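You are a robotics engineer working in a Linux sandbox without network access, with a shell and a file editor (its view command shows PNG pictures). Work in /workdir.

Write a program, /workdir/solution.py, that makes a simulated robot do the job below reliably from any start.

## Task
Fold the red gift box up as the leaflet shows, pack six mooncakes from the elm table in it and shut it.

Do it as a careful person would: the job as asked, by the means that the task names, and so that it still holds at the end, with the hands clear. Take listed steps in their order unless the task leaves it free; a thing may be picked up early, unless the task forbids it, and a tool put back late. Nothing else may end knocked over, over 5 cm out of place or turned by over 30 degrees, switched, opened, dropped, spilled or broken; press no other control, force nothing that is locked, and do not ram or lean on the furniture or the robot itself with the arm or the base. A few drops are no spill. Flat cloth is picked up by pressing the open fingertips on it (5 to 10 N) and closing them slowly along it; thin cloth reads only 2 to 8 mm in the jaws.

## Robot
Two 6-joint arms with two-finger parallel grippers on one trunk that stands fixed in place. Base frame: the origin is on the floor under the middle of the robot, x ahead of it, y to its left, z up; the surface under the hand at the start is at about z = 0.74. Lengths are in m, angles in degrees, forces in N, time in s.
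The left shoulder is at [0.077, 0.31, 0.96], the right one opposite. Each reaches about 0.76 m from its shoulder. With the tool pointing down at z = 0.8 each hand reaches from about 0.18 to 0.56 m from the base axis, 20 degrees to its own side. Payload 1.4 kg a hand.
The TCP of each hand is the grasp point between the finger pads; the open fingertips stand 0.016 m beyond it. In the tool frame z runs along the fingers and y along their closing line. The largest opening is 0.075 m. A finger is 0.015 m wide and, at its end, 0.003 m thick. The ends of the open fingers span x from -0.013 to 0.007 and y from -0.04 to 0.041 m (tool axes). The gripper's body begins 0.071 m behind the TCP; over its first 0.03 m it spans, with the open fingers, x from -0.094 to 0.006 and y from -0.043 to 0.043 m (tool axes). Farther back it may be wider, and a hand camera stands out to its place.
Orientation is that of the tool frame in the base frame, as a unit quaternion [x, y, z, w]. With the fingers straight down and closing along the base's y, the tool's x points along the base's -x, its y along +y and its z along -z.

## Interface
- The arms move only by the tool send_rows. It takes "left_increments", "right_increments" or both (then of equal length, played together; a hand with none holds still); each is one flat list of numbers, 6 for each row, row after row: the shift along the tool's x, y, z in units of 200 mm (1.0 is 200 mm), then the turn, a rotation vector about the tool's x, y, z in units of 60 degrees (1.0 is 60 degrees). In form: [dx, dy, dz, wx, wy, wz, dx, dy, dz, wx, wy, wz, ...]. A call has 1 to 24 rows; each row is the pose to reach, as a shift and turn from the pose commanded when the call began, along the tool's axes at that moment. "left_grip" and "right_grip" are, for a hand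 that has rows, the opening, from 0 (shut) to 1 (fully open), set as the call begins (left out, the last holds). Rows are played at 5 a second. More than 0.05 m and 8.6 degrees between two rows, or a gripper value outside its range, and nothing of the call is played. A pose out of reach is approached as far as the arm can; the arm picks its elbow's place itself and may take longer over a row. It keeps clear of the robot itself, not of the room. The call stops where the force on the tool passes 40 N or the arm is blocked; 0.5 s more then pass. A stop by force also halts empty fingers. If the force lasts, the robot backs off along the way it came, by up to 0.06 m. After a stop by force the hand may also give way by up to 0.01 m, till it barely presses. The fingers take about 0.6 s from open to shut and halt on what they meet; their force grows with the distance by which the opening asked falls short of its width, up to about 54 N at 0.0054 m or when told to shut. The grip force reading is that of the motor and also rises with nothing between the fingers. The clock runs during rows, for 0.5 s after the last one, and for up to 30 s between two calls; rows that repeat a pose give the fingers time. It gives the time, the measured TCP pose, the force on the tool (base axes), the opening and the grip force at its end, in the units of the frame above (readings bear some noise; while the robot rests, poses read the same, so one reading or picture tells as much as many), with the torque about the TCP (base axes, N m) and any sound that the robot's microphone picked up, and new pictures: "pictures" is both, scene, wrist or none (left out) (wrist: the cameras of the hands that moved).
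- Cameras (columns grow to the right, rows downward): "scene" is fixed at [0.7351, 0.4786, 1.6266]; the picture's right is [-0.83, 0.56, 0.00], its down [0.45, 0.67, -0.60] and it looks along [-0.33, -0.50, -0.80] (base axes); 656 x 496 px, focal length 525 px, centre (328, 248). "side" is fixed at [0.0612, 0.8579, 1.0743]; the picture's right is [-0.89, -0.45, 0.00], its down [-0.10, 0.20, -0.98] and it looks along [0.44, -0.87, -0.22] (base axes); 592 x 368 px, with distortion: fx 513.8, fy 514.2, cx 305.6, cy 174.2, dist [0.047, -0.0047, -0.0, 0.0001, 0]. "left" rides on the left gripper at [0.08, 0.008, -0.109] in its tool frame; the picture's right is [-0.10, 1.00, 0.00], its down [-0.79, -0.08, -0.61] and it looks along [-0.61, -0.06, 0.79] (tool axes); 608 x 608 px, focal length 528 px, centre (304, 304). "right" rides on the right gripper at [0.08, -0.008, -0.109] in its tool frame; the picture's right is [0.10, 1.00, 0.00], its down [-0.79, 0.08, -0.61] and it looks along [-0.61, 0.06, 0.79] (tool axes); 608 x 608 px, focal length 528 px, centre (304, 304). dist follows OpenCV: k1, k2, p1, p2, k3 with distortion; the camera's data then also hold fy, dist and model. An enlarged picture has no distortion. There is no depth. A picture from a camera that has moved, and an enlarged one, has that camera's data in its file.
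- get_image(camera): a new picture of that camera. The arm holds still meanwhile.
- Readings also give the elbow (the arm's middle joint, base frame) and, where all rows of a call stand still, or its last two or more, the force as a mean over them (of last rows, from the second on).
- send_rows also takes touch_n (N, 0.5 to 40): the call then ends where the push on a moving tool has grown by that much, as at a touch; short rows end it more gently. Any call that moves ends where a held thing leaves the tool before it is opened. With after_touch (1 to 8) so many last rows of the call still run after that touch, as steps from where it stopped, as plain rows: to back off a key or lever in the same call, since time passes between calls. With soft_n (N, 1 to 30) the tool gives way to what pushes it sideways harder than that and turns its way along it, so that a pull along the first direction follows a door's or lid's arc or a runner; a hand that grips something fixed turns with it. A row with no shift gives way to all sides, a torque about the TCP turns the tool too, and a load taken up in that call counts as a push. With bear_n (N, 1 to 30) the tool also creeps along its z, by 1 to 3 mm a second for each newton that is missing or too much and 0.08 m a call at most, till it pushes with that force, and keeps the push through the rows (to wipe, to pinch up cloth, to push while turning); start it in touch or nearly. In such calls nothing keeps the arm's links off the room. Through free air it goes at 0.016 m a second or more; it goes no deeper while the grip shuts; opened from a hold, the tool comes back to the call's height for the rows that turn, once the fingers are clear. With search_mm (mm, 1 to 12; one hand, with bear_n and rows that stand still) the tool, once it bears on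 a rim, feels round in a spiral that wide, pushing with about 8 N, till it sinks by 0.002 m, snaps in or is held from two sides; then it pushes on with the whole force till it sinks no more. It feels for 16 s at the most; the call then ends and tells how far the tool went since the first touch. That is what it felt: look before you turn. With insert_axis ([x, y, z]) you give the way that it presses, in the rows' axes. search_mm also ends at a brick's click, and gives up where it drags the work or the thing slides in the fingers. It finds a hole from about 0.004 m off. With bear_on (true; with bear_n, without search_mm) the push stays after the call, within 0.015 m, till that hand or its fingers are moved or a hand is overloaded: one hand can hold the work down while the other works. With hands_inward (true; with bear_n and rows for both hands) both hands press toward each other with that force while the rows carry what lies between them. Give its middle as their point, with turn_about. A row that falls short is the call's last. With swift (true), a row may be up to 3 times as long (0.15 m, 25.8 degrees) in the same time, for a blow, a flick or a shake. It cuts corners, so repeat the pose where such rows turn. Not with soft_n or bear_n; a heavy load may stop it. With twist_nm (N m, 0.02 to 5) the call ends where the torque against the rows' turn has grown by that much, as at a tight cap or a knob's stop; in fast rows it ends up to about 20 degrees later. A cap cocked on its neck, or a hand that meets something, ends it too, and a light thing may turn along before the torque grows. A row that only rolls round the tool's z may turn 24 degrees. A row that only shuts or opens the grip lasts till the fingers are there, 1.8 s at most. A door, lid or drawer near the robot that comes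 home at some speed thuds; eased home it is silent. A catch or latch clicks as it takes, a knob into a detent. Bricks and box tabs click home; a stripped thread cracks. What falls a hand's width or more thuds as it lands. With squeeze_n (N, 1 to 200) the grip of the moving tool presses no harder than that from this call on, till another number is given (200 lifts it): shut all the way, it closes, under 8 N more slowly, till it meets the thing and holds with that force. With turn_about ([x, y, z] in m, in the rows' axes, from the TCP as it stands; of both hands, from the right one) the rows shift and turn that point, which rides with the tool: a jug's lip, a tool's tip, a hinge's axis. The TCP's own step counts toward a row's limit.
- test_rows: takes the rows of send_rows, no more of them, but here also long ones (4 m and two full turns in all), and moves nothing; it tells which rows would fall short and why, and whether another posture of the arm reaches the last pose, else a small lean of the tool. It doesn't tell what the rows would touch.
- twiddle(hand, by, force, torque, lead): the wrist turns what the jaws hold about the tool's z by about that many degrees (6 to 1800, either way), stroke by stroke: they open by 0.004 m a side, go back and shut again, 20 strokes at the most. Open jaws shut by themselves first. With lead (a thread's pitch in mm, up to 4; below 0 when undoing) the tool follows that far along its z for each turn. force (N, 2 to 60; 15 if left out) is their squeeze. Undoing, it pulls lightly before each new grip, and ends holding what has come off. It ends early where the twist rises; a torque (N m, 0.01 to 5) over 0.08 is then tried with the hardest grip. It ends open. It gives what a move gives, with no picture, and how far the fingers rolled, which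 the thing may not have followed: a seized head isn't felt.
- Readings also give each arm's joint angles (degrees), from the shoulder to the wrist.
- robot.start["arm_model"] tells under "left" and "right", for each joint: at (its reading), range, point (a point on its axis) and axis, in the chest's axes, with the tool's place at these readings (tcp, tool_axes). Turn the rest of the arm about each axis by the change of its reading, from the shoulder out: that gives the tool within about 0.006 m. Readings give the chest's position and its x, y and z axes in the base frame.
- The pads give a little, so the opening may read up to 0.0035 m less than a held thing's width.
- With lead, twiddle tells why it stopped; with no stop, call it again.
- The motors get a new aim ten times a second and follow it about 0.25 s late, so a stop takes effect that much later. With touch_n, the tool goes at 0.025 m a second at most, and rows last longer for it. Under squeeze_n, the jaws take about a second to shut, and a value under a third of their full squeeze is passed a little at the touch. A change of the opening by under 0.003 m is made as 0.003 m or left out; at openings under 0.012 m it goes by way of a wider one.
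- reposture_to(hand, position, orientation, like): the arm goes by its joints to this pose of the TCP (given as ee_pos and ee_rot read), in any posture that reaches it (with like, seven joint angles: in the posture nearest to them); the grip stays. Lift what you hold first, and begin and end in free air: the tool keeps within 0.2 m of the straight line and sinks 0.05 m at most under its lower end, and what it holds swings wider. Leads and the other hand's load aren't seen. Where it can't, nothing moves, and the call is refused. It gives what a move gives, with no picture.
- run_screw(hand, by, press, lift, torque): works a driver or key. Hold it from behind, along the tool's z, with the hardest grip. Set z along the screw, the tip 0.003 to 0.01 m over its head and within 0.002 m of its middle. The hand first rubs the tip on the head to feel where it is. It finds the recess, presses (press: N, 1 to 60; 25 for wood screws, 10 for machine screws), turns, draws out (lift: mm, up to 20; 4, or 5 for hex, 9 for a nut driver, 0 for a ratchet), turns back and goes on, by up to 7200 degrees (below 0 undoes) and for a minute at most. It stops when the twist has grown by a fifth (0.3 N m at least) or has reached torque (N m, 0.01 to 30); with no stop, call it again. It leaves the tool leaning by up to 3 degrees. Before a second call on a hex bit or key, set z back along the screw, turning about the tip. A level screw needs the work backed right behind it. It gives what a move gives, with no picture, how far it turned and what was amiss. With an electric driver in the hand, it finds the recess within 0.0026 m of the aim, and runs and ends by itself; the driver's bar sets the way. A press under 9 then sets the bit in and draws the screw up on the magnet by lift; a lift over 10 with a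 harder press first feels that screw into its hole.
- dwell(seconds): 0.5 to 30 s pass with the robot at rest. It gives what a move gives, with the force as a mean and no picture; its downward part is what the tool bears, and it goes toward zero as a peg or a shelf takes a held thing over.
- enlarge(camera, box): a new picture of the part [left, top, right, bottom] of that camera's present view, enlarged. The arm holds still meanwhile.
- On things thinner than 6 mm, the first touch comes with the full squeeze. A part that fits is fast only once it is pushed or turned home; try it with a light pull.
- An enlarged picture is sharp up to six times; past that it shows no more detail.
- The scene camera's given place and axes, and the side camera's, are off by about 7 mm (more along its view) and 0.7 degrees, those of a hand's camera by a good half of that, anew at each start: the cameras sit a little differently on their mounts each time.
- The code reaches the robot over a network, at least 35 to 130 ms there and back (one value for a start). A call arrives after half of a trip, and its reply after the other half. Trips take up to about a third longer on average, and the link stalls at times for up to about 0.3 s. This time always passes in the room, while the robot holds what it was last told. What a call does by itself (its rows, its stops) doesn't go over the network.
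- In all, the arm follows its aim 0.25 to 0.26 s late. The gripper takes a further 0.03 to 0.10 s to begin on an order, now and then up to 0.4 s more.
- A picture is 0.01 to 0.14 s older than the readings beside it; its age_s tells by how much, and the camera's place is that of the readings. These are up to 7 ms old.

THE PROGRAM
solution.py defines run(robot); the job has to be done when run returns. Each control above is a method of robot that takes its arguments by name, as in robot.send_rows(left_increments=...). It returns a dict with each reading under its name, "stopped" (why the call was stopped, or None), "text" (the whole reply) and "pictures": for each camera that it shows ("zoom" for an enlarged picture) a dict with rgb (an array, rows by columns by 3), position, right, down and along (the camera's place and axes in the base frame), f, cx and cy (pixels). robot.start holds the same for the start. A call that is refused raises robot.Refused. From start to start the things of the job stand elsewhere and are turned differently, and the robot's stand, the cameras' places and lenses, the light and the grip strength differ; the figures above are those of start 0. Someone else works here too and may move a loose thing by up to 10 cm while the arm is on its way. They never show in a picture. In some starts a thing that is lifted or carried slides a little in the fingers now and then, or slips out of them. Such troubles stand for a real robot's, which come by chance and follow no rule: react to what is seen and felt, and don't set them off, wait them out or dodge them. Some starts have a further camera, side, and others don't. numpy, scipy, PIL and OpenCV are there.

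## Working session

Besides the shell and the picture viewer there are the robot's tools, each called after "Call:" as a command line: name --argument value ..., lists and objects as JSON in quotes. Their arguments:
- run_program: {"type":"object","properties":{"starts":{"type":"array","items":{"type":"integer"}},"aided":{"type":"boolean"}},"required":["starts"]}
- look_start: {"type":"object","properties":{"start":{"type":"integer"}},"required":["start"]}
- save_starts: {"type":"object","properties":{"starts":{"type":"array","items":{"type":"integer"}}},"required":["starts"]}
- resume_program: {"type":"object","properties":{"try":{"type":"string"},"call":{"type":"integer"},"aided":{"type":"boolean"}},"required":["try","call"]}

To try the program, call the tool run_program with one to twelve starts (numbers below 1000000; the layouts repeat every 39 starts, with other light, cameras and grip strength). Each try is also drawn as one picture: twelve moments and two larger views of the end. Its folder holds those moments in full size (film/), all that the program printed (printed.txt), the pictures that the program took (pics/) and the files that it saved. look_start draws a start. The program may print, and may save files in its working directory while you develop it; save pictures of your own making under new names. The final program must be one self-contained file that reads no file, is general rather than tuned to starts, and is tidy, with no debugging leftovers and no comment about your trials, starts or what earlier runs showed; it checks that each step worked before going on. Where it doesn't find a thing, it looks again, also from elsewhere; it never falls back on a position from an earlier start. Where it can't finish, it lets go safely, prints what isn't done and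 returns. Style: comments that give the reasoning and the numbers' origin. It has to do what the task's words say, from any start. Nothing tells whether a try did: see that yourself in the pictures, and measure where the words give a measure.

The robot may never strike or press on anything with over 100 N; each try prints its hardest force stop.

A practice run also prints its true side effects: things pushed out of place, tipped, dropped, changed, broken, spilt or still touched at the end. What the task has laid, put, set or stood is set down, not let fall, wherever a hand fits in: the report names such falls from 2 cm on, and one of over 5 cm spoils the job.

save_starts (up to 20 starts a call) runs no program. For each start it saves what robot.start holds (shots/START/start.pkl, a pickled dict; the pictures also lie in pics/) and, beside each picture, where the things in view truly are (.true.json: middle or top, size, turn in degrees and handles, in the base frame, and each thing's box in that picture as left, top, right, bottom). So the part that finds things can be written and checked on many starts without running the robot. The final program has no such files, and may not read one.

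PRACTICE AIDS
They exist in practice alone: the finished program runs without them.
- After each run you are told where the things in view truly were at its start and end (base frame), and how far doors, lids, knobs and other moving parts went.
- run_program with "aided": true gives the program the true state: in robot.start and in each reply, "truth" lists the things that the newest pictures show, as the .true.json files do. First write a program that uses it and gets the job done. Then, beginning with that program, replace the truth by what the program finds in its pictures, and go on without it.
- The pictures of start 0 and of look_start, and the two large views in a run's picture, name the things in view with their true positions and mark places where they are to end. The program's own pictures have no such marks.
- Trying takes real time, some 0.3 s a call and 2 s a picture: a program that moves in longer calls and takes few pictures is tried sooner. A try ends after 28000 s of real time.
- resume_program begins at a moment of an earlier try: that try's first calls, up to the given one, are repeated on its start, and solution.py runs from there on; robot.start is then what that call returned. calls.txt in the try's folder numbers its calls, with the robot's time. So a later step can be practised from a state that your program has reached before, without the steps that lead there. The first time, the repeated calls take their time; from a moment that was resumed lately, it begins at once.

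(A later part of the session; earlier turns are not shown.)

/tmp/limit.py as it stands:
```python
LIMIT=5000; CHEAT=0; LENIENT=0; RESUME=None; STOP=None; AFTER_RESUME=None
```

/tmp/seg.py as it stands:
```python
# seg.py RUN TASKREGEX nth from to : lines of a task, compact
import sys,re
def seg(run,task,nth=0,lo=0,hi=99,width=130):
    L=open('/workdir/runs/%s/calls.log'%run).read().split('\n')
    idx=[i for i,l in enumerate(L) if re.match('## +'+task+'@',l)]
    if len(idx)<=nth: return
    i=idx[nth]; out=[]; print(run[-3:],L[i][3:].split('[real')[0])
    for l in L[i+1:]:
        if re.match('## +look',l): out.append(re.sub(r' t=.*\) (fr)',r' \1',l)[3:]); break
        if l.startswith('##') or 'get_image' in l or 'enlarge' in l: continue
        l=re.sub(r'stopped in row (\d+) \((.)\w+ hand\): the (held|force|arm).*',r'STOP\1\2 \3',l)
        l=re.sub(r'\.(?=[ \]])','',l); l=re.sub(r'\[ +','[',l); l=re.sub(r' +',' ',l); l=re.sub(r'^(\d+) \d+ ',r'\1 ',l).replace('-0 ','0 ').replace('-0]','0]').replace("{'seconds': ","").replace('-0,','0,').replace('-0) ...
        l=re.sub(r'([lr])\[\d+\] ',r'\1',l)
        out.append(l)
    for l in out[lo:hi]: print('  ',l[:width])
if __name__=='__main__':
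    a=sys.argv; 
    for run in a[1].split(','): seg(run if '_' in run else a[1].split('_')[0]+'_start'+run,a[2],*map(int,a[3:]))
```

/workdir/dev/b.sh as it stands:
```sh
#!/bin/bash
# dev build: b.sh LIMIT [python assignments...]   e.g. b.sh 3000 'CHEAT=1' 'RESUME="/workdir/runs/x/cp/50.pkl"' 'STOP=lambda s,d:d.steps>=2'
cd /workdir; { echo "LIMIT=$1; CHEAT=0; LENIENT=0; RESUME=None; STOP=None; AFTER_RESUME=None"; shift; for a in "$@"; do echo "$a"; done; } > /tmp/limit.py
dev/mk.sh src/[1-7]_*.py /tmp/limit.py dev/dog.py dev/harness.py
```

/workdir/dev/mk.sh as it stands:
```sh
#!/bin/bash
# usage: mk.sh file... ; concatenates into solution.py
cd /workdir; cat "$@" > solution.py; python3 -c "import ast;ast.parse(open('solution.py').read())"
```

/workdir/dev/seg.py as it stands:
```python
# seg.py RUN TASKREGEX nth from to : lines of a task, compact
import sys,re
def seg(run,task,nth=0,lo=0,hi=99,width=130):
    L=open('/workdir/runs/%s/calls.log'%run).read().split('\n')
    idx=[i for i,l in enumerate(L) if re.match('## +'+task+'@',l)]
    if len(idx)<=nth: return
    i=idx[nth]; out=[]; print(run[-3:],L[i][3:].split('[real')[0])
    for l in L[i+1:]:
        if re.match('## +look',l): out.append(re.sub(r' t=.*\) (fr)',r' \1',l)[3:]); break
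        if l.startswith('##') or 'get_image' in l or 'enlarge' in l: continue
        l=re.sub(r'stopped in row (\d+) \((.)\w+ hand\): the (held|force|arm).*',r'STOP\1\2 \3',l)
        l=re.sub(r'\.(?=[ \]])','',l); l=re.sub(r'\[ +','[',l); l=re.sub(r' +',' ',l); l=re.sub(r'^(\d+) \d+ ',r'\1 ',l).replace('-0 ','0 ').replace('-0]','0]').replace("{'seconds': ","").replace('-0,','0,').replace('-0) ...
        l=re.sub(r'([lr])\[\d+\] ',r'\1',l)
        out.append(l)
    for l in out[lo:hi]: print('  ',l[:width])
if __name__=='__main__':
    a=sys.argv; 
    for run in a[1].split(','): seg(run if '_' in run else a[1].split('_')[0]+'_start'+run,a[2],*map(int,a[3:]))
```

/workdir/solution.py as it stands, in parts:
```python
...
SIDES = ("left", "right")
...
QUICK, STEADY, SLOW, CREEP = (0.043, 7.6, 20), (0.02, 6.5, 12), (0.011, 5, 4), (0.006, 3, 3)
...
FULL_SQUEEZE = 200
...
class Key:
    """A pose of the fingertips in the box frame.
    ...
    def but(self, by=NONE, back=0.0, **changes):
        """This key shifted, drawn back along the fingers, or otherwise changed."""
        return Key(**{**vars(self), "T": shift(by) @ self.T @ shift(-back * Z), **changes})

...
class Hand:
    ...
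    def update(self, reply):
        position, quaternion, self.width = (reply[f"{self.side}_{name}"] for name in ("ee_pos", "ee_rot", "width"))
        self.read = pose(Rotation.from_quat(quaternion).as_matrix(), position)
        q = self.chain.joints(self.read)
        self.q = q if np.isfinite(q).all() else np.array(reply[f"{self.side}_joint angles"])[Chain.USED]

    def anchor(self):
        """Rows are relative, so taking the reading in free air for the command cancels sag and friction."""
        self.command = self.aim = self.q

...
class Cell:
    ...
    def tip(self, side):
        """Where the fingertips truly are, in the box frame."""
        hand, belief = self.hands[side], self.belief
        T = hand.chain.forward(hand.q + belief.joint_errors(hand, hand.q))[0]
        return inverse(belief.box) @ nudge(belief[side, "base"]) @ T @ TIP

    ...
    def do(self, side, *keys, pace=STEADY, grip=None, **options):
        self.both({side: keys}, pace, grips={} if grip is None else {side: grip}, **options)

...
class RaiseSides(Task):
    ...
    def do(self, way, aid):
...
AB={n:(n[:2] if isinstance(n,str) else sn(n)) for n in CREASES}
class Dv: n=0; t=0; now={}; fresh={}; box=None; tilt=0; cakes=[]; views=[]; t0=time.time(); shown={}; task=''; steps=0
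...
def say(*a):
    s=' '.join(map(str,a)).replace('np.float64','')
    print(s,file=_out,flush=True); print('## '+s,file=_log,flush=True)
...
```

```bash
cd /workdir; python3 dev/seg.py 103_start119 RollFront 0 16 60 150;  python3 dev/seg.py 103_start123 RollFront 0 4 24 150
```

```text
119 RollFront@228 0.34 left (20, -1) (0.058, 42, 270, 0)  
   247 l[2 -56 17] w26.9 F[0 -4 9] B(-14,5,-1) in44 
   248 l[1 -57 9] w26.3 F[0 -2 7] B(-14,5,-1) in53 
   249 l[1 -57 9] w26.6 F[1 -3 8] B(-14,5,-1) 
   250 l[1 -57 9] w26.3 F[0 -1 6] B(-14,5,-1) 
   251 l[-1 -60 9] w23.0 F[-1 0 -1] B(-15,5,-1) in67 fr88 ri92 STOP2l held
   252 l[1 -59 7] w23.0 F[1 -3 7] r[-1 64 3] w59.6 F[-4 -1 16] B(-15,5,-1) 
   253 l[0 -60 7] w23.0 F[2 -1 4] B(-15,5,-1) 
   254 l[0 -61 8] w20.4 F[0 -2 4] B(-15,6,-1) in77 ri86 
   255 l[-1 -63 8] w20.2 F[-1 0 1] B(-15,6,-1) 
   256 l[-1 -65 8] w14.0 F[0 0 3] B(-15,6,-1) in99 ri73 
   257 l[-1 -65 8] w14.0 F[0 0 1] B(-15,6,-1) 
   258 l[-1 -65 8] w13.7 F[0 0 1] B(-14,5,-1) 
   259 l[1 -66 8] w14.3 F[0 1 2] B(-14,5,-1) in100 
   260 l[0 -64 18] w14.0 F[0 0 0] B(-15,6,-1 t4) ba3 STOP4l held
   261 l[-1 -65 23] w14.0 F[-3 3 -3] r[-2 66 3] w59.9 F[1 0 17] B(-15,6,-1 t5) ba6 
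   262 l[-1 -65 23] w13.2 F[-1 2 0] B(-15,6,-1 t6) 
   263 l[0 -65 23] w13.2 F[-1 1 0] B(-15,6,-1 t6) 
   264 l[1 -66 19] w12.9 F[-1 2 0] B(-14,5,-1 t4) in102 ri71 
   265 l[5 -68 8] w12.9 F[-2 2 1] B(-13,5,0) ba0 
   266 l[3 -66 9] w12.9 F[1 0 0] B(-13,5,0) 
   267 l[4 -66 10] w14.0 F[0 1 0] B(-13,5,0) 
   268 l[3 -67 10] w13.7 F[0 0 1] B(-13,5,0) 
   269 l[3 -69 9] w8.7 F[1 0 1] B(-13,5,0) in109 
   270 l[3 -70 8] w13.7 F[0 0 1] B(-13,5,0) 
   271 l[2 -70 26] w13.7 F[0 -1 -1] B(-13,5,0) 
   272 l[2 -68 26] w8.7 F[-1 1 0] B(-12,5,0) ri69 fr90 
   273 l[2 -68 26] w8.7 F[-1 1 0] B(-12,5,0) 
   274 l[3 -69 25] w8.7 F[0 0 5] B(-12,5,0) 
   275 l[4 -69 23] w8.7 F[-2 1 10] B(-12,5,0) 
   276 l[5 -69 22] w8.7 F[-2 1 13] B(-12,5,0) 
   277 l[6 -69 21] w8.7 F[1 1 19] B(-12,5,0) ri71 
   278 l[2 -68 25] w8.7 F[3 -2 2] B(-12,5,0) 
   279 l[2 -68 25] w13.7 F[0 0 1] B(-12,5,0) 
   280 l[2 -70 9] w13.7 F[0 1 1] B(-12,5,0) 
   281 l[1 -69 9] w8.7 F[-1 1 1] B(-12,5,0) 
   282 l[2 -70 8] w13.7 F[0 1 0] B(-12,5,0) 
   283 l[2 -70 25] w13.7 F[-2 2 -2] B(-12,5,0) 
   284 l[3 -70 25] w8.7 F[-1 0 0] B(-12,4,0) ri69 in111 
   285 l[3 -70 25] w8.7 F[-1 0 0] B(-12,4,0) 
   286 l[3 -69 23] w8.7 F[-2 1 4] B(-12,4,0) 
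   287 l[4 -70 22] w8.7 F[-1 1 8] B(-12,4,0) 
   288 l[6 -70 21] w8.7 F[1 1 13] B(-12,4,0) 
   289 l[7 -70 19] w8.7 F[1 0 18] B(-12,4,0) 
   290 l[3 -68 24] w8.7 F[1 -1 2] B(-12,4,0) 
123 RollFront@248 0.65 left (0, -1) (0.058, 30, 270, 180)  
   255 l[-1 -59 42] w44.9 F[0 -6 2] B(1,-2,0) ri68 fr91 feF107 
   256 l[-1 -59 41] w42.3 F[0 -6 2] B(1,-2,0) 
   257 l[0 -57 37] w42.1 F[1 -6 3] B(1,-2,0) ri81 in5 feF110 
   258 l[-1 -58 35] w37.7 F[4 -7 6] B(1,-2,0) ri85 feF108 
   259 l[0 -57 34] w37.0 F[1 -6 6] B(1,-1,0) ri91 in8 
   260 l[0 -57 33] w36.3 F[-2 -6 10] B(1,-1,0) 
   261 l[0 -57 33] w36.3 F[0 -5 11] B(1,-1,0) feF107 
   262 l[0 -57 33] w36.1 F[-1 -5 12] B(1,-1,0) in10 
   263 l[0 -57 32] w36.1 F[2 -7 15] B(1,-1,0) 
   264 l[0 -58 32] w35.9 F[-1 -5 16] B(1,-1,0) 
   265 l[0 -59 31] w35.0 F[2 -8 21] B(1,-1,0) ri89 in18 feF104 feN91 
   266 l[0 -59 29] w34.0 F[1 -6 22] B(1,-1,0) in23 feF102 
   267 l[2 -62 5] w29.9 F[-1 1 -1] B(3,-3,0) in51 ri98 feF92 STOP2l force
   268 r[-2 55 7] w68.1 F[0 0 1] B(2,-2,0) feF90 
   269 r[1 85 55] w68.1 F[-2 -1 -1] B(2,-2,0) 
   270 l[-1 -60 4] w36.3 F[0 0 1] B(2,-4,0 t4) in41 fr88 ri95 ba-2 feN89 
   271 l[3 -69 52] w37.3 F[2 0 -2] B(7,-11,0 t1) ba-4 
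   272 l[162 -252 245] w75.0 F[0 0 0] r[160 250 241] w75.0 F[0 -1 1] B(5,-14,0) feN87 in25 ri68 fr52 
     look@275 fr52 ri68 in25 ba-4 sN88 sF81 feN87 feF89 beN87 beF86 | err(-3,0,-0.9) feN-5 in-20 ri+34 STALE? feF=75 VISION FAIL cakes 6+0
```

```bash
cd /workdir; cat dev/harness.py; cat dev/dog.py; ls runs/103_start64/cp | tr '\n' ' '; python3 dev/seg.py 103_start64 RollFront 1 20 40 110
```

```text
# ---- dev harness (appended after src). Needs LIMIT, CHEAT, RESUME, STOP from /tmp/limit.py
import pickle, time, os, traceback, sys
np.set_printoptions(precision=1,suppress=True,linewidth=220)
TRUE={'front wall':'front','wall top':'rim','inner wall':'inner','back wall':'back','lid':'lid','lid flap':'flap'}
for _w,_s in (('right',NEAR),('left',FAR)):
    for _a,_b in (('side','side'),('front ear','front ear'),('back ear','back ear'),('lid wing','wing')): TRUE[_w+' '+_a]=(_b,_s)
def sn(n): return n.replace('cake ','c') if isinstance(n,str) else ''.join(w[0] for w in n[0].split())+'NF'[n[1]<0]
AB={n:(n[:2] if isinstance(n,str) else sn(n)) for n in CREASES}
class Dv: n=0; t=0; now={}; fresh={}; box=None; tilt=0; cakes=[]; views=[]; t0=time.time(); shown={}; task=''; steps=0
_out=open('out.txt','w'); _log=open('calls.log','w')
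def say(*a):
    s=' '.join(map(str,a)).replace('np.float64','')
    print(s,file=_out,flush=True); print('## '+s,file=_log,flush=True)
_print=print
def take_truth(r):
    Dv.fresh={}
    for t in r.get('truth') or []:
        if t['name']=='red gift box': Dv.box=on_table(*t['centre'][:2],t['yaw']); Dv.tilt=t.get('tilt',0)
        if 'now' in t and t['name'][13:] in TRUE: Dv.fresh[TRUE[t['name'][13:]]]=t['now']
    Dv.now.update(Dv.fresh)
    if r.get('truth'): Dv.cakes=[t['centre'] for t in r['truth'] if t['name']=='mooncake']
def fs(f): return ' '.join('%s%.0f'%(AB[n],f[n]) for n in CREASES if abs(f.get(n,0))>1.5)
_call=Cell.call
def call(c,name,**a):
    Dv.n+=1
    try: r=_call(c,name,**a)
    except Trouble as e: say('   REFUSED',Dv.n,e); raise
    Dv.t=r.get('time',Dv.t); take_truth(r); Dv.last=r
    if name=='send_rows':
        L=[]
        for s in SIDES:
            if s+'_increments' in a:
                T=c.tip(s); L.append('%s[%d] %s w%.1f F%s'%(s[0],len(a[s+'_increments'])//6,(T[:3,3]*1000).round(),c.hands[s].width*1000,(np.array(r[s+'_ft_force'])@c.belief.box[:3,:3]).round()))
        ch={n:v for n,v in Dv.fresh.items() if abs(v-Dv.shown.get(n,0))>1.5}; Dv.shown.update(ch)
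        bx=''
        if Dv.box is not None:
            D=inverse(c.belief.box)@Dv.box; bx='B(%.0f,%.0f,%.0f%s)'%(D[0,3]*1000,D[1,3]*1000,yaw_of(D),' t%d'%Dv.tilt if Dv.tilt else '')
        print(Dv.n,'%.0f'%Dv.t,*L,bx,' '.join('%s%.0f'%(AB[n],v) for n,v in ch.items()),r['stopped'] or '',r.get('heard') or '',file=_log,flush=True)
        short=[v for k,v in r.items() if 'out of reach' in k]
        if r['stopped'] or short or r.get('heard'): say('   call',Dv.n,(r['stopped'] or '')[:110],str(short)[:170] if short else '',r.get('heard') or '')
    else: print(Dv.n,'%.0f'%Dv.t,name,a if name!='enlarge' else '',fs(Dv.fresh) if name=='dwell' else '',file=_log,flush=True)
    return r
Cell.call=call
_vinit=View.__init__
def vinit(v,picture,hands,name):
    _vinit(v,picture,hands,name); v.raw=dict(call=Dv.n,name=name,picture={k:x for k,x in picture.items() if k!='rgb'},hands={s:dict(read=h.read,q=h.q,width=h.width) for s,h in hands.items()},truth=dict(box=Dv.box,fresh=dict(Dv.fresh),now=dict(Dv.now),cakes=Dv.cakes))
    Dv.views.append(v)
View.__init__=vinit
def record(kind,c,before):
    os.makedirs('rec',exist_ok=True)
    pickle.dump(dict(kind=kind,task=Dv.task,before=before,after=(c.belief.x,c.belief.P),room=dict(vars(c.room)),start=Dv.start,views=[dict(v.raw,png=cv2.imencode('.png',v.rgb,[cv2.IMWRITE_PNG_COMPRESSION,1])[1]) for v in Dv.views]),open('rec/%04d_%s.pkl'%(Dv.n,kind),'wb')); Dv.views=[]
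def compare(c,fresh):
    if Dv.box is None: return '',False
    D=inverse(Dv.box)@c.belief.box; f=c.belief.folds
    bad={n:f[n]-v for n,v in fresh.items() if abs(f[n]-v)>4}
    return 'err(%.0f,%.0f,%.1f) '%(D[0,3]*1000,D[1,3]*1000,yaw_of(D))+' '.join('%s%+.0f'%(AB[n],v) for n,v in bad.items()), length(D[:2,3])>.02 or abs(yaw_of(D))>5 or any(abs(v)>12 for v in bad.values())
def checkpoint(c):
    os.makedirs('cp',exist_ok=True)
    pickle.dump(dict(n=Dv.n,x=c.belief.x,P=c.belief.P,belief=dict(vars(c.belief)),room=dict(vars(c.room)),hands={s:{k:v for k,v in vars(h).items() if k!='chain'} for s,h in c.hands.items()},
        rest={k:v for k,v in vars(c).items() if k not in ('robot','hands','belief','room','scene')},start=Dv.start,scene=Dv.scene,now=Dv.now),open('cp/%d.pkl'%Dv.n,'wb'))
_adj=Belief.adjust
def adj(b,*a):
    Dv.adj=r=_adj(b,*a); return r
Belief.adjust=adj; Dv.adj=None
def watched(name):
    f=getattr(Cell,name)
    def g(c,*a,**k):
        before=c.belief.x.copy(),c.belief.P.copy(); Dv.views=[]; t=time.process_time(); err=None
        try: res=f(c,*a,**k)
        except Trouble as e: err=e
        fresh={}
        for v in Dv.views: fresh.update(v.raw['truth']['fresh'])
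        nv=len(Dv.views); record(name,c,before); text,bad=compare(c,fresh)
        if name!='glance' and Dv.box is not None:
            stale={n:v for n,v in Dv.now.items() if n not in fresh and abs(c.belief.folds[n]-v)>12}
            if stale: text+=' STALE? '+' '.join('%s=%.0f'%(AB[n],c.belief.folds[n]) for n in stale); bad=True; fresh.update(stale)
        if name=='glance':
            print('## glance',a,text,err or '',Dv.adj,file=_log,flush=True)
            if err and str(Dv.task).startswith('cake') and LENIENT: say('   glance failed (ignored)',Dv.adj); err=res=None
        else:
            say('  %s@%d t=%.0f v%d %.1fs'%(name,Dv.n,Dv.t,nv,time.process_time()-t),'B(%.3f,%.3f,%.0f)'%(*c.belief.box[:2,3],yaw_of(c.belief.box)%360),fs(Dv.now if Dv.box is not None else c.belief.folds),'|',text,'VISION FAIL' if bad or err else '', 'cakes %d+%d'%(len(c.room.loose),len(c.room.packed)))
            if CHEAT and (bad or err) and Dv.box is not None:
                c.belief.box=Dv.box; c.belief.expect(fresh); err=None; res=None
            if not err: checkpoint(c)
        if err: raise err
        return res
    setattr(Cell,name,g)
for _n in ('look','glance','calibrate'): watched(_n)
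def _subs(c):
    for s in c.__subclasses__(): yield s; yield from _subs(s)
def _wrapdo(C):
    f=C.__dict__['do']
    def do(s,way,aid):
        Dv.task=s.name; w=way
        if STOP and STOP(s,Dv): say('STOP before',s.name); raise SystemExit
        Dv.steps+=1
        say('%s@%d'%(sn(s.name),Dv.n),'%.2f'%getattr(s,'planned',9),w.side,w.how,aid.how if aid else '',('-> (%.2f,%.2f,%.0f)'%(*s.goal[:2,3],yaw_of(s.goal)%360)) if hasattr(s,'goal') else '%s->%s'%((way.task.cake[:2]*1000).round(),(apply(s.cell.belief.box,aid.task.top)[:2]*1000).round()) if isinstance(s,MoveCake) else '','[real %.0f cpu %.0f]'%(time.time()-Dv.t0,time.process_time()))
        try: return f(s,way,aid)
        except Trouble as e: say('  TROUBLE@%d'%Dv.n,str(e)[:160],'in',[fr.name+':%d'%fr.lineno for fr in traceback.extract_tb(e.__traceback__)][1:4]); raise
    C.do=do
def _wrapplan(C):
    f=C.__dict__['plan']
    def plan(s,box,*a,**k):
        r=f(s,box,*a,**k)
        if np.allclose(box,s.cell.belief.box): s.planned=r[0]
        return r
    C.plan=plan
for _C in [Task]+list(_subs(Task)):
    if 'do' in _C.__dict__: _wrapdo(_C)
    if 'plan' in _C.__dict__: _wrapplan(_C)
_init=Cell.__init__
def cinit(c,robot):
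    if not RESUME:
        Dv.start={k:v for k,v in robot.start.items() if k not in ('pictures','truth','text')}; Dv.scene=robot.start['pictures']['scene']; take_truth(robot.start)
        return _init(c,robot)
    def far(f):
        hs=pickle.load(open(f,'rb'))['hands']; return sum(length(hs[s]['read'][:3,3]-robot.start[s+'_ee_pos']) for s in SIDES)
    cp=pickle.load(open(min(__import__('glob').glob('/workdir/runs/%s*/cp/*.pkl'%RESUME[0] if RESUME[1] is None else '/workdir/runs/%s*/cp/%s.pkl'%RESUME),key=far),'rb')); Dv.n,Dv.start,Dv.scene,Dv.now=cp['n'],cp['start'],cp['scene'],cp['now']; start=cp['start']; c.robot=robot
    chest=pose(np.transpose(start["chest axes"]),start["chest position"])
    c.hands={s:Hand(s,Chain(start["arm_model"][s],chest),start) for s in SIDES}
    for s in SIDES: vars(c.hands[s]).update(cp['hands'][s])
    c.belief,c.room=Belief(),Room(); c.belief.x,c.belief.P=cp['x'],cp['P']; vars(c.belief).update(cp.get('belief',{})); vars(c.room).update(cp['room']); vars(c).update(cp['rest']); c.scene=View(cp['scene'],c.hands,'scene')
    Cell.calibrate=lambda c:None
    if AFTER_RESUME: AFTER_RESUME(c)
Cell.__init__=cinit
_run=run
def run(robot):
    try: _run(robot); say('END')
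    except SystemExit: pass
    except Exception: say(traceback.format_exc()); raise
    finally: say('[sim %.0f calls %d real %.0f cpu %.0f rss %d]'%(Dv.t,Dv.n,time.time()-Dv.t0,time.process_time(),__import__('resource').getrusage(0).ru_maxrss//1024))
import threading as _th, time as _tm, os as _os, sys as _sys, faulthandler as _fh
def _dog(limit):
    t0=_tm.time()
    while True:
        _tm.sleep(5)
        if _tm.time()-t0>limit or _tm.process_time()>max(120,limit/6):
            with open('dog.txt','w') as f: _fh.dump_traceback(f)
            _os._exit(1)
_th.Thread(target=_dog,args=(LIMIT,),daemon=True).start()
102.pkl 113.pkl 129.pkl 146.pkl 162.pkl 179.pkl 20.pkl 210.pkl 289.pkl 364.pkl 375.pkl 416.pkl 427.pkl 450.pkl 461.pkl 47.pkl 479.pkl 490.pkl 508.pkl 526.pkl 539.pkl 552.pkl 565.pkl 575.pkl 589.pkl 60.pkl 603.pkl 615.pkl 629.pkl 655.pkl 664.pkl 74.pkl 85.pkl t64 RollFront@289 0.52 left (0, -1) (0.058, 42, 270, 0)  
   312 l[0 -68 3] w19.4 F[-1 0 1] B(-17,0,0) 
   313 l[0 -69 3] w13.4 F[-1 1 0] B(-17,0,0) 
   314 l[0 -69 3] w13.4 F[0 0 -1] B(-17,0,0) 
   315 l[1 -70 3] w8.6 F[1 0 0] B(-17,0,0) in109 
   316 l[1 -70 3] w13.6 F[0 -1 0] B(-17,0,0) 
   317 l[1 -70 23] w13.6 F[-1 0 -1] B(-17,0,0) 
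   318 l[2 -70 23] w8.6 F[-1 1 0] B(-17,0,0) 
   319 l[2 -70 23] w8.6 F[-1 1 1] B(-17,0,0) 
   320 l[2 -70 22] w8.6 F[0 0 4] B(-17,0,0) 
   321 l[2 -70 20] w8.6 F[-2 1 9] B(-17,0,0) 
   322 l[1 -70 18] w8.8 F[0 2 15] B(-17,0,0) 
   323 l[1 -71 17] w8.8 F[0 0 19] B(-17,0,0) ri72 in108 
   324 l[2 -69 22] w8.8 F[-3 2 0] B(-17,0,0) 
   325 l[2 -69 20] w13.8 F[1 -1 0] B(-17,0,0) ri70 
   326 l[0 -68 7] w13.8 F[1 0 0] B(-17,0,0) 
   327 l[0 -70 6] w8.4 F[1 1 2] B(-17,0,0) in110 
   328 l[0 -69 6] w13.6 F[1 0 0] B(-17,0,0) in108 
   329 l[2 -70 23] w13.6 F[0 0 -1] B(-17,0,0) 
   330 l[1 -70 23] w8.6 F[-1 0 0] B(-17,0,0) in111 
   331 l[1 -70 23] w8.6 F[-2 0 0] B(-17,0,0) 
```

```bash
cd /workdir; cat > /tmp/exp.py <<'E'
def exp(c):
    for s in SIDES: c.hands[s].update(c.robot.start)
    c.hands['left'].anchor(); c.hands['right'].anchor()
    low=Key(c.tip('left')); c.clicks=0
    def show(t):
        f=Dv.now; say(t,'z%.1f w%.2f gf%.1f F%.0f'%(c.tip('left')[2,3]*1000,c.hands['left'].width*1000,Dv.last['left_grasp_force'],Dv.last['left_ft_force'][2]),' '.join('%s%.2f'%(AB[n],f.get(n,0)) for n in ('front','rim','inner',('front ear',1),('front ear',-1))),'clicks',c.clicks)
    for up,sq,forces in PLAN:
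        top=low.but(up*Z)
        c.do('left',top,pace=SLOW,hold=1); show('up')
        for k,s in enumerate(sq):
            c.do('left',top,grip=0,squeeze_n=s,hold=9 if k==0 else 3); show('sq%d'%s)
        for force in forces:
            if c.clicks<2 and c.tip('left')[2,3]>0.009:
                c.do('left',top.but(force=-force*Z),pace=(0.004,3,3),hold=3); show('push%d'%force)
        here=Key(c.tip('left')); c.do('left',here,hold=1); show('eased')
        c.do('left',here,grip=0.014,squeeze_n=FULL_SQUEEZE,hold=3); show('open')
        if c.clicks>=2: break
    raise SystemExit
AFTER_RESUME=exp
E
dev/b.sh 2500 'RESUME=("103_start64",210)' "$(cat /tmp/exp.py)" 'PLAN=[(0.02,(17,10),(6,12,18,23)),(0.02,(7,),(6,12,18,23)),(0.026,(10,),(6,12,18,23)),(0.02,(17,10),(12,20,26,30))]'; python3 -c "import ast;ast.parse(open('solution.py').read())"
```

```text
(no output)
```

Call:
resume_program --try "103_start64" --call 241 --aided true

```text
start 64: the program ran to its end; ended at 506 s after 17 calls; force stops 0; side effects: cake box is still touched; picture: runs/104_start64/film.png
truly, at the start (base frame, m): red gift box middle [0.469, 0.035, 0.741], turned 146.0 degrees; mooncake middle [0.422, 0.247, 0.753], turned -95.0 degrees; red gift box inside top [0.468, 0.033, 0.743], turned 146.0 degrees; mooncake middle [0.489, -0.279, 0.753], turned 10.0 degrees; mooncake middle [0.574, 0.227, 0.753], turned -7.0 degrees; mooncake middle [0.417, -0.337, 0.753], turned -79.0 degrees; mooncake middle [0.595, -0.231, 0.753], turned -7.0 degrees; mooncake middle [0.496, 0.308, 0.753], turned -29.0 degrees; red gift box lid flap middle [0.319, -0.189, 0.741], turned to 0.0 degrees (shut 90.0, open 0.0); wide green plug middle [0.372, 0.559, 0.744], turned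 -107.0 degrees; red gift box lid middle [0.366, -0.118, 0.741], turned to 0.0 degrees (shut 90.0, open 0.0); small green plug middle [0.414, 0.557, 0.744], turned 88.0 degrees; red gift box left lid wing middle [0.454, -0.181, 0.741], turned to 0.0 degrees (shut 90.0, open 0.0); green lead middle [0.393, 0.445, 0.742]; wide yellow plug middle [0.452, 0.559, 0.744], turned -21.0 degrees; red gift box right lid wing middle [0.276, -0.061, 0.741], turned to 0.0 degrees (shut 90.0, open 0.0)
truly, at the end (base frame, m): red gift box middle [0.436, -0.004, 0.741], turned 179.0 degrees; mooncake middle [0.422, 0.247, 0.753], turned -95.0 degrees; red gift box inside top [0.436, -0.006, 0.743], turned 179.0 degrees; mooncake middle [0.517, -0.341, 0.753], turned -9.0 degrees; mooncake middle [0.574, 0.227, 0.753], turned -7.0 degrees; mooncake middle [0.416, -0.354, 0.753], turned -94.0 degrees; mooncake middle [0.598, -0.231, 0.753], turned -8.0 degrees; mooncake middle [0.496, 0.308, 0.753], turned -29.0 degrees; red gift box wall top middle [0.437, 0.067, 0.783], turned to 80.7 degrees (shut 90.0, open 0.0); red gift box inner wall middle [0.437, 0.063, 0.764], turned to 98.2 degrees (shut 90.0, open 0.0); red gift box front wall middle [0.437, 0.07, 0.762], turned to 89.4 degrees (shut 90.0, open 0.0); red gift box back wall middle [0.435, -0.099, 0.742], turned to 0.0 degrees (shut 90.0, open 0.0); red gift box right front ear middle [0.365, 0.068, 0.763], turned to 89.5 degrees (shut 90.0, open 0.0); red gift box left back ear middle [0.509, -0.077, 0.762], turned to 86.6 degrees (shut 90.0, open 0.0); red gift box right back ear middle [0.362, -0.075, 0.762], turned to 86.7 degrees (shut 90.0, open 0.0); red gift box left front ear middle [0.508, 0.066, 0.762], turned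 to 89.5 degrees (shut 90.0, open 0.0)
truly, parts that move: red gift box lid flap turns from 90 (shut) to 0 (open) degrees: 0 at the start, 0 to 0.1 on the way, 0.1 at the end; red gift box lid turns from 90 (shut) to 0 (open) degrees: 0 at the start, -0.3 to 2.5 on the way, -0.2 at the end; red gift box left lid wing turns from 90 (shut) to 0 (open) degrees: 0 at the start, 0 to 7.6 on the way, 1.2 at the end; red gift box right lid wing turns from 90 (shut) to 0 (open) degrees: 0 at the start, 0 to 0.1 on the way, 0.1 at the end; red gift box back wall turns from 90 (shut) to 0 (open) degrees: -0 at the start, -0.7 to 14.9 on the way, 0 at the end; red gift box right front ear turns from 90 (shut) to 0 (open) degrees: 0 at the start, -21.1 to 146.8 on the way, 89.5 at the end; red gift box right side turns from 90 (shut) to 0 (open) degrees: 0 at the start, 0 to 145.2 on the way, 85.7 at the end; red gift box right back ear turns from 90 (shut) to 0 (open) degrees: 0 at the start, -21.5 to 146.7 on the way, 86.7 at the end
```

```bash
cd /workdir; cat runs/104_start64/out.txt
```

```text
up z19.3 w14.00 gf0.4 F-1 fr89.70 ri69.90 in108.10 feN89.50 feF89.50 clicks 0
sq17 z19.8 w9.00 gf14.7 F0 fr90.00 ri70.10 in110.00 feN89.60 feF89.60 clicks 0
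sq10 z19.8 w8.60 gf35.9 F1 fr90.00 ri70.10 in110.00 feN89.60 feF89.60 clicks 0
push6 z18.3 w8.60 gf36.5 F3 fr90.00 ri70.00 in110.00 feN89.60 feF89.60 clicks 0
push12 z17.0 w8.60 gf36.0 F8 fr90.00 ri70.20 in109.90 feN89.60 feF89.60 clicks 0
push18 z15.4 w8.60 gf37.0 F14 fr89.90 ri70.40 in109.70 feN89.60 feF89.60 clicks 0
push23 z14.0 w8.60 gf36.9 F18 fr89.90 ri70.70 in109.40 feN89.60 feF89.60 clicks 0
eased z19.0 w8.60 gf36.2 F2 fr89.90 ri70.90 in109.30 feN89.60 feF89.60 clicks 0
open z18.4 w13.60 gf0.0 F0 fr89.60 ri70.00 in107.80 feN89.50 feF89.50 clicks 0
up z21.3 w13.60 gf0.2 F-1 fr89.70 ri69.90 in107.80 feN89.50 feF89.50 clicks 0
sq7 z21.3 w8.80 gf18.9 F-0 fr90.00 ri69.50 in110.50 feN89.60 feF89.60 clicks 0
push6 z19.8 w8.80 gf18.6 F3 fr90.00 ri69.70 in110.40 feN89.60 feF89.60 clicks 0
push12 z18.3 w9.00 gf18.9 F9 fr89.90 ri70.70 in109.40 feN89.60 feF89.60 clicks 0
push18 z16.1 w9.00 gf19.7 F13 fr89.70 ri76.60 in103.80 feN89.50 feF89.50 clicks 0
   call 225   click, click
push23 z14.3 w9.00 gf19.4 F18 fr89.50 ri80.40 in100.10 feN89.50 feF89.50 clicks 2
eased z19.0 w9.00 gf19.4 F1 fr89.50 ri80.40 in100.10 feN89.50 feF89.50 clicks 2
open z18.2 w14.00 gf0.0 F-0 fr89.40 ri80.70 in98.20 feN89.50 feF89.50 clicks 2
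[sim 506 calls 227 real 499 cpu 1 rss 96]
```

```bash
cd /workdir; dev/b.sh 2500 'RESUME=("103_start64",210)' "$(cat /tmp/exp.py)" 'PLAN=[(0.02,(10,),(0,)),(0.02,(17,),(0,0)),(0.02,(5,),(0,)),(0.02,(13,),(0,)),(0.02,(7,),(0,)),(0.02,(3,),(0,0)),(0.02,(10,),(0,)),(0.026,(10,),(0,)),(0.026,(5,),(0,)),(0.024,(8,),(6,12,18,23))]'
```

```text
(no output)
```

Call:
resume_program --try "103_start64" --call 241 --aided true

```text
start 64: the program ran to its end; ended at 518 s after 32 calls; force stops 0; side effects: cake box is still touched; picture: runs/105_start64/film.png
truly, at the start (base frame, m): red gift box middle [0.469, 0.035, 0.741], turned 146.0 degrees; mooncake middle [0.422, 0.247, 0.753], turned -95.0 degrees; red gift box inside top [0.468, 0.033, 0.743], turned 146.0 degrees; mooncake middle [0.489, -0.279, 0.753], turned 10.0 degrees; mooncake middle [0.574, 0.227, 0.753], turned -7.0 degrees; mooncake middle [0.417, -0.337, 0.753], turned -79.0 degrees; mooncake middle [0.595, -0.231, 0.753], turned -7.0 degrees; mooncake middle [0.496, 0.308, 0.753], turned -29.0 degrees; red gift box lid flap middle [0.319, -0.189, 0.741], turned to 0.0 degrees (shut 90.0, open 0.0); wide green plug middle [0.372, 0.559, 0.744], turned -107.0 degrees; red gift box lid middle [0.366, -0.118, 0.741], turned to 0.0 degrees (shut 90.0, open 0.0); small green plug middle [0.414, 0.557, 0.744], turned 88.0 degrees; red gift box left lid wing middle [0.454, -0.181, 0.741], turned to 0.0 degrees (shut 90.0, open 0.0); green lead middle [0.393, 0.445, 0.742]; wide yellow plug middle [0.452, 0.559, 0.744], turned -21.0 degrees; red gift box right lid wing middle [0.276, -0.061, 0.741], turned to 0.0 degrees (shut 90.0, open 0.0)
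truly, at the end (base frame, m): red gift box middle [0.435, -0.003, 0.741], turned 179.0 degrees; mooncake middle [0.422, 0.247, 0.753], turned -95.0 degrees; red gift box inside top [0.435, -0.005, 0.743], turned 179.0 degrees; mooncake middle [0.574, 0.227, 0.753], turned -7.0 degrees; mooncake middle [0.416, -0.354, 0.753], turned -94.0 degrees; mooncake middle [0.598, -0.231, 0.753], turned -8.0 degrees; mooncake middle [0.496, 0.308, 0.753], turned -29.0 degrees; red gift box wall top middle [0.436, 0.068, 0.783], turned to 80.7 degrees (shut 90.0, open 0.0); red gift box inner wall middle [0.436, 0.064, 0.764], turned to 98.2 degrees (shut 90.0, open 0.0); red gift box front wall middle [0.436, 0.071, 0.762], turned to 89.3 degrees (shut 90.0, open 0.0); red gift box back wall middle [0.434, -0.098, 0.742], turned to 0.0 degrees (shut 90.0, open 0.0); red gift box right front ear middle [0.364, 0.068, 0.763], turned to 89.5 degrees (shut 90.0, open 0.0); red gift box left back ear middle [0.508, -0.076, 0.762], turned to 86.6 degrees (shut 90.0, open 0.0); red gift box right back ear middle [0.361, -0.075, 0.762], turned to 86.7 degrees (shut 90.0, open 0.0); red gift box right side middle [0.338, -0.003, 0.762], turned to 88.4 degrees (shut 90.0, open 0.0); red gift box left side middle [0.532, -0.004, 0.762], turned to 89.3 degrees (shut 90.0, open 0.0)
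truly, parts that move: red gift box lid flap turns from 90 (shut) to 0 (open) degrees: 0 at the start, 0 to 0 on the way, 0 at the end; red gift box lid turns from 90 (shut) to 0 (open) degrees: 0 at the start, 0 to 0 on the way, 0 at the end; red gift box left lid wing turns from 90 (shut) to 0 (open) degrees: 0 at the start, 0 to 0 on the way, 0 at the end; red gift box right lid wing turns from 90 (shut) to 0 (open) degrees: 0 at the start, 0 to 0 on the way, 0 at the end; red gift box front wall turns from 90 (shut) to 0 (open) degrees: 89.6 at the start, 89.3 to 90 on the way, 89.3 at the end; red gift box inner wall turns from 90 (shut) to 0 (open) degrees: 108 at the start, 98.2 to 110.1 on the way, 98.2 at the end; red gift box wall top turns from 90 (shut) to 0 (open) degrees: 70 at the start, 69.9 to 80.7 on the way, 80.7 at the end; red gift box back wall turns from 90 (shut) to 0 (open) degrees: 0 at the start, 0 to 0.1 on the way, 0 at the end
```

```bash
cd /workdir; grep -v "^up\|^eased" runs/105_start64/out.txt | sed 's/feN.*cl/cl/'
```

```text
sq10 z19.7 w9.00 gf13.6 F0 fr90.00 ri70.20 in109.90 clicks 0
push0 z19.7 w9.00 gf13.6 F0 fr90.00 ri70.20 in109.90 clicks 0
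open z18.8 w14.00 gf0.3 F-0 fr89.70 ri70.00 in107.60 clicks 0
sq17 z20.7 w9.00 gf14.7 F-0 fr90.00 ri70.00 in110.10 clicks 0
push0 z20.6 w9.00 gf14.5 F-0 fr90.00 ri70.00 in110.00 clicks 0
push0 z20.6 w9.00 gf14.5 F-0 fr90.00 ri70.00 in110.00 clicks 0
open z19.0 w14.00 gf0.0 F0 fr89.60 ri70.10 in107.50 clicks 0
sq5 z21.0 w9.20 gf7.9 F-0 fr89.90 ri70.50 in109.60 clicks 0
push0 z21.0 w9.20 gf9.0 F0 fr89.90 ri70.60 in109.50 clicks 0
open z20.7 w14.20 gf0.0 F-1 fr89.60 ri70.10 in107.60 clicks 0
sq13 z21.1 w9.00 gf13.2 F-1 fr90.00 ri70.00 in110.10 clicks 0
push0 z21.1 w9.00 gf13.6 F0 fr90.00 ri70.00 in110.10 clicks 0
open z18.9 w14.00 gf0.2 F-1 fr89.70 ri70.00 in107.70 clicks 0
sq7 z20.3 w9.20 gf8.5 F-1 fr89.90 ri70.50 in109.60 clicks 0
push0 z20.3 w9.20 gf8.9 F-0 fr89.90 ri70.60 in109.50 clicks 0
open z19.9 w14.20 gf0.8 F-0 fr89.70 ri70.00 in107.70 clicks 0
sq3 z21.0 w9.20 gf7.2 F-0 fr89.90 ri71.50 in108.60 clicks 0
push0 z21.0 w9.20 gf6.4 F0 fr89.90 ri71.90 in108.20 clicks 0
push0 z21.0 w9.20 gf7.5 F-0 fr89.80 ri72.30 in107.90 clicks 0
   call 242   click, click
open z19.9 w14.40 gf0.2 F0 fr89.30 ri80.70 in98.20 clicks 2
[sim 518 calls 242 real 65 cpu 1 rss 96]
```

```bash
cd /workdir; dev/b.sh 2500 'RESUME=("103_start64",210)' "$(cat /tmp/exp.py)" 'PLAN=[(0.02,(5,),(6,12,18,23)),(0.02,(3,),(6,12,18,23))]'
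```

```text
(no output)
```

Call:
resume_program --try "103_start64" --call 241 --aided true

```text
start 64: the program ran to its end; ended at 487 s after 8 calls; force stops 0; side effects: cake box is still touched; cake box inner is still touched; picture: runs/106_start64/film.png
truly, at the start (base frame, m): red gift box middle [0.469, 0.035, 0.741], turned 146.0 degrees; mooncake middle [0.422, 0.247, 0.753], turned -95.0 degrees; red gift box inside top [0.468, 0.033, 0.743], turned 146.0 degrees; mooncake middle [0.489, -0.279, 0.753], turned 10.0 degrees; mooncake middle [0.574, 0.227, 0.753], turned -7.0 degrees; mooncake middle [0.417, -0.337, 0.753], turned -79.0 degrees; mooncake middle [0.595, -0.231, 0.753], turned -7.0 degrees; mooncake middle [0.496, 0.308, 0.753], turned -29.0 degrees; red gift box lid flap middle [0.319, -0.189, 0.741], turned to 0.0 degrees (shut 90.0, open 0.0); wide green plug middle [0.372, 0.559, 0.744], turned -107.0 degrees; red gift box lid middle [0.366, -0.118, 0.741], turned to 0.0 degrees (shut 90.0, open 0.0); small green plug middle [0.414, 0.557, 0.744], turned 88.0 degrees; red gift box left lid wing middle [0.454, -0.181, 0.741], turned to 0.0 degrees (shut 90.0, open 0.0); green lead middle [0.393, 0.445, 0.742]; wide yellow plug middle [0.452, 0.559, 0.744], turned -21.0 degrees; red gift box right lid wing middle [0.276, -0.061, 0.741], turned to 0.0 degrees (shut 90.0, open 0.0)
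truly, at the end (base frame, m): red gift box middle [0.437, -0.004, 0.741], turned 180.0 degrees; mooncake middle [0.422, 0.247, 0.753], turned -95.0 degrees; red gift box inside top [0.437, -0.006, 0.743], turned 180.0 degrees; mooncake middle [0.574, 0.227, 0.753], turned -7.0 degrees; mooncake middle [0.416, -0.354, 0.753], turned -94.0 degrees; mooncake middle [0.598, -0.231, 0.753], turned -8.0 degrees; mooncake middle [0.496, 0.308, 0.753], turned -29.0 degrees; red gift box inner wall middle [0.437, 0.063, 0.764], turned to 98.3 degrees (shut 90.0, open 0.0); red gift box front wall middle [0.437, 0.07, 0.762], turned to 89.4 degrees (shut 90.0, open 0.0); red gift box wall top middle [0.437, 0.067, 0.783], turned to 80.6 degrees (shut 90.0, open 0.0); red gift box back wall middle [0.436, -0.099, 0.742], turned to 0.0 degrees (shut 90.0, open 0.0); red gift box right front ear middle [0.366, 0.068, 0.763], turned to 89.5 degrees (shut 90.0, open 0.0); red gift box left back ear middle [0.509, -0.077, 0.762], turned to 86.6 degrees (shut 90.0, open 0.0); red gift box right back ear middle [0.362, -0.075, 0.762], turned to 86.7 degrees (shut 90.0, open 0.0); red gift box right side middle [0.339, -0.003, 0.762], turned to 88.4 degrees (shut 90.0, open 0.0); red gift box left side middle [0.533, -0.005, 0.762], turned to 89.5 degrees (shut 90.0, open 0.0)
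truly, parts that move: red gift box lid flap turns from 90 (shut) to 0 (open) degrees: 0 at the start, 0 to 0 on the way, 0 at the end; red gift box lid turns from 90 (shut) to 0 (open) degrees: 0 at the start, 0 to 0 on the way, 0 at the end; red gift box left lid wing turns from 90 (shut) to 0 (open) degrees: 0 at the start, 0 to 0 on the way, 0 at the end; red gift box right lid wing turns from 90 (shut) to 0 (open) degrees: 0 at the start, 0 to 0 on the way, 0 at the end; red gift box front wall turns from 90 (shut) to 0 (open) degrees: 89.6 at the start, 89.4 to 90 on the way, 89.4 at the end; red gift box inner wall turns from 90 (shut) to 0 (open) degrees: 108 at the start, 98.3 to 110.5 on the way, 98.3 at the end; red gift box wall top turns from 90 (shut) to 0 (open) degrees: 70 at the start, 69.6 to 80.6 on the way, 80.6 at the end; red gift box back wall turns from 90 (shut) to 0 (open) degrees: 0 at the start, 0 to 0 on the way, 0 at the end
```

```bash
cd /workdir; cat runs/106_start64/out.txt | sed 's/feN.*cl/cl/'
```

```text
up z19.3 w14.00 gf0.4 F-1 fr89.70 ri69.90 in108.10 clicks 0
sq5 z19.8 w8.80 gf23.9 F0 fr90.00 ri69.60 in110.50 clicks 0
push6 z18.4 w8.80 gf24.1 F2 fr90.00 ri69.70 in110.40 clicks 0
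push12 z16.8 w8.80 gf23.8 F9 fr90.00 ri70.10 in110.00 clicks 0
push18 z15.2 w8.80 gf24.0 F13 fr89.90 ri71.10 in109.00 clicks 0
push23 z13.8 w8.80 gf24.4 F15 fr89.80 ri73.20 in107.00 clicks 0
eased z18.3 w8.80 gf24.5 F2 fr89.80 ri73.40 in106.80 clicks 0
   call 218   click, click
open z16.3 w14.00 gf0.4 F0 fr89.40 ri80.60 in98.30 clicks 2
[sim 487 calls 218 real 28 cpu 0 rss 96]
```

```bash
cd /workdir; sed -n 1,75p src/2_carton.py
```

```text
# ------------------------------------------------------------------------------------------------
# The carton. Box frame: the origin is on the table under the middle of the floor panel, y points
# to the lid, z up; +x is the "near" side. The outlines are the die line in mm, measured on
# pictures of the flat blank. Creases lie in the card's middle plane.

CARD = 2.7 * MM
NEAR, FAR = 1, -1
CAKE_RADIUS, CAKE_HEIGHT = 24 * MM, 26 * MM
# The cakes' tops when packed: 10 mm between them, and room along the walls for the wings and the flap.
SPOTS = [np.array([x, y, CARD + CAKE_HEIGHT]) for x, y in MM * grid((-58, 0, 58), (34, -23))]


def die_line():
    """name: (parent, point on the crease, axis that folds the panel up, outline anticlockwise)."""
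    def mirrored(*half):
        return list(half) + [(-x, y) for x, y in half[::-1]]

    panels = {
        "floor": (None, (0, 0), X, mirrored((96.4, -74.1), (96.4, 74.2))),
        "front": ("floor", (0, -74.1), -X, mirrored((97.9, -115.2), (97.9, -74.1))),
        "rim": ("front", (0, -115.2), -X, mirrored((94.1, -121.9), (94.1, -115.2))),
        "inner": ("rim", (0, -121.9), -X, mirrored((90.9, -162), (94.1, -121.9))),
        "back": ("floor", (0, 74.2), X, mirrored((96.4, 74.2), (96.4, 115.2))),
        "lid": ("back", (0, 115.2), X, mirrored((92.5, 115.2), (92.5, 253.1))),
        "flap": ("lid", (0, 253.1), X, mirrored((87, 253.1), (75.5, 285.6))),
    }
    halves = {
        "side": ("floor", (96.4, 0), -Y, [(96.4, -70.7), (137.5, -70.7), (137.5, 70.7), (96.4, 70.7)]),
        "front ear": ("side", (118, -70.7), -X,
                      [(100, -70.7), (100, -124.8), (125.7, -124.8), (135.6, -104.8), (135.6, -70.7)]),
        "back ear": ("side", (118, 70.7), X,
                     [(100, 70.7), (135.6, 70.7), (135.6, 98.9), (125.6, 118.8), (100, 118.8)]),
        "wing": ("lid", (92.2, 184), -Y, [(92.2, 121.1), (96.9, 122.1), (101.9, 124.4), (110.7, 132.9),
                                          (117.9, 143.5), (125, 157.4), (125, 233.5), (92.2, 245.9)]),
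    }
    for (name, (parent, (x, y), axis, outline)), s in itertools.product(halves.items(), (NEAR, FAR)):
        panels[name, s] = ((parent, s) if parent in halves else parent, (s * x, y), axis * [1, s, 1],
                           [(s * a, b) for a, b in outline[::s]])
    return {name: (parent, np.array([x * MM, y * MM, CARD / 2]), axis, np.array(outline) * MM)
            for name, (parent, (x, y), axis, outline) in panels.items()}


def lineage(name):
    """The creases between a panel and the floor, its own first."""
    return [] if name == "floor" else [name] + lineage(PANELS[name][0])


def borders(outline):
    """The corners of an outline, each with the step to the next and that edge's outward normal."""
    steps = np.roll(outline, -1, 0) - outline
    return outline, steps, unit(steps[:, ::-1] * [1, -1])


def half_planes(outline):
    """An outline as eight half planes (normal x, normal y, offset)."""
    corners, _, normals = borders(outline)
    return np.resize(np.column_stack([normals, (normals * corners).sum(1)]), (8, 3))


PANELS = die_line()
NAMES = list(PANELS)
CREASES = NAMES[1:]
HINGES = {name: hinge(*PANELS[name][1:3]) for name in CREASES}
HALF_PLANES = np.array([half_planes(panel[3]) for panel in PANELS.values()])
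CARRIES = np.array([[crease in lineage(name) for name in NAMES] for crease in CREASES])
# With its tabs in their slots, the front wall holds these creases fast.
LOCKED = {"front": 89.3, "rim": 80, "inner": 99, **{("side", s): 88.3 for s in (NEAR, FAR)},
          **{("front ear", s): 89.7 for s in (NEAR, FAR)}}


def fold(angles):
    """Each panel's motion from its place in the flat blank, for the creases' angles in their order."""
    motions = np.zeros(angles.shape[:-1] + (len(NAMES), 4, 4)) + np.eye(4)
```

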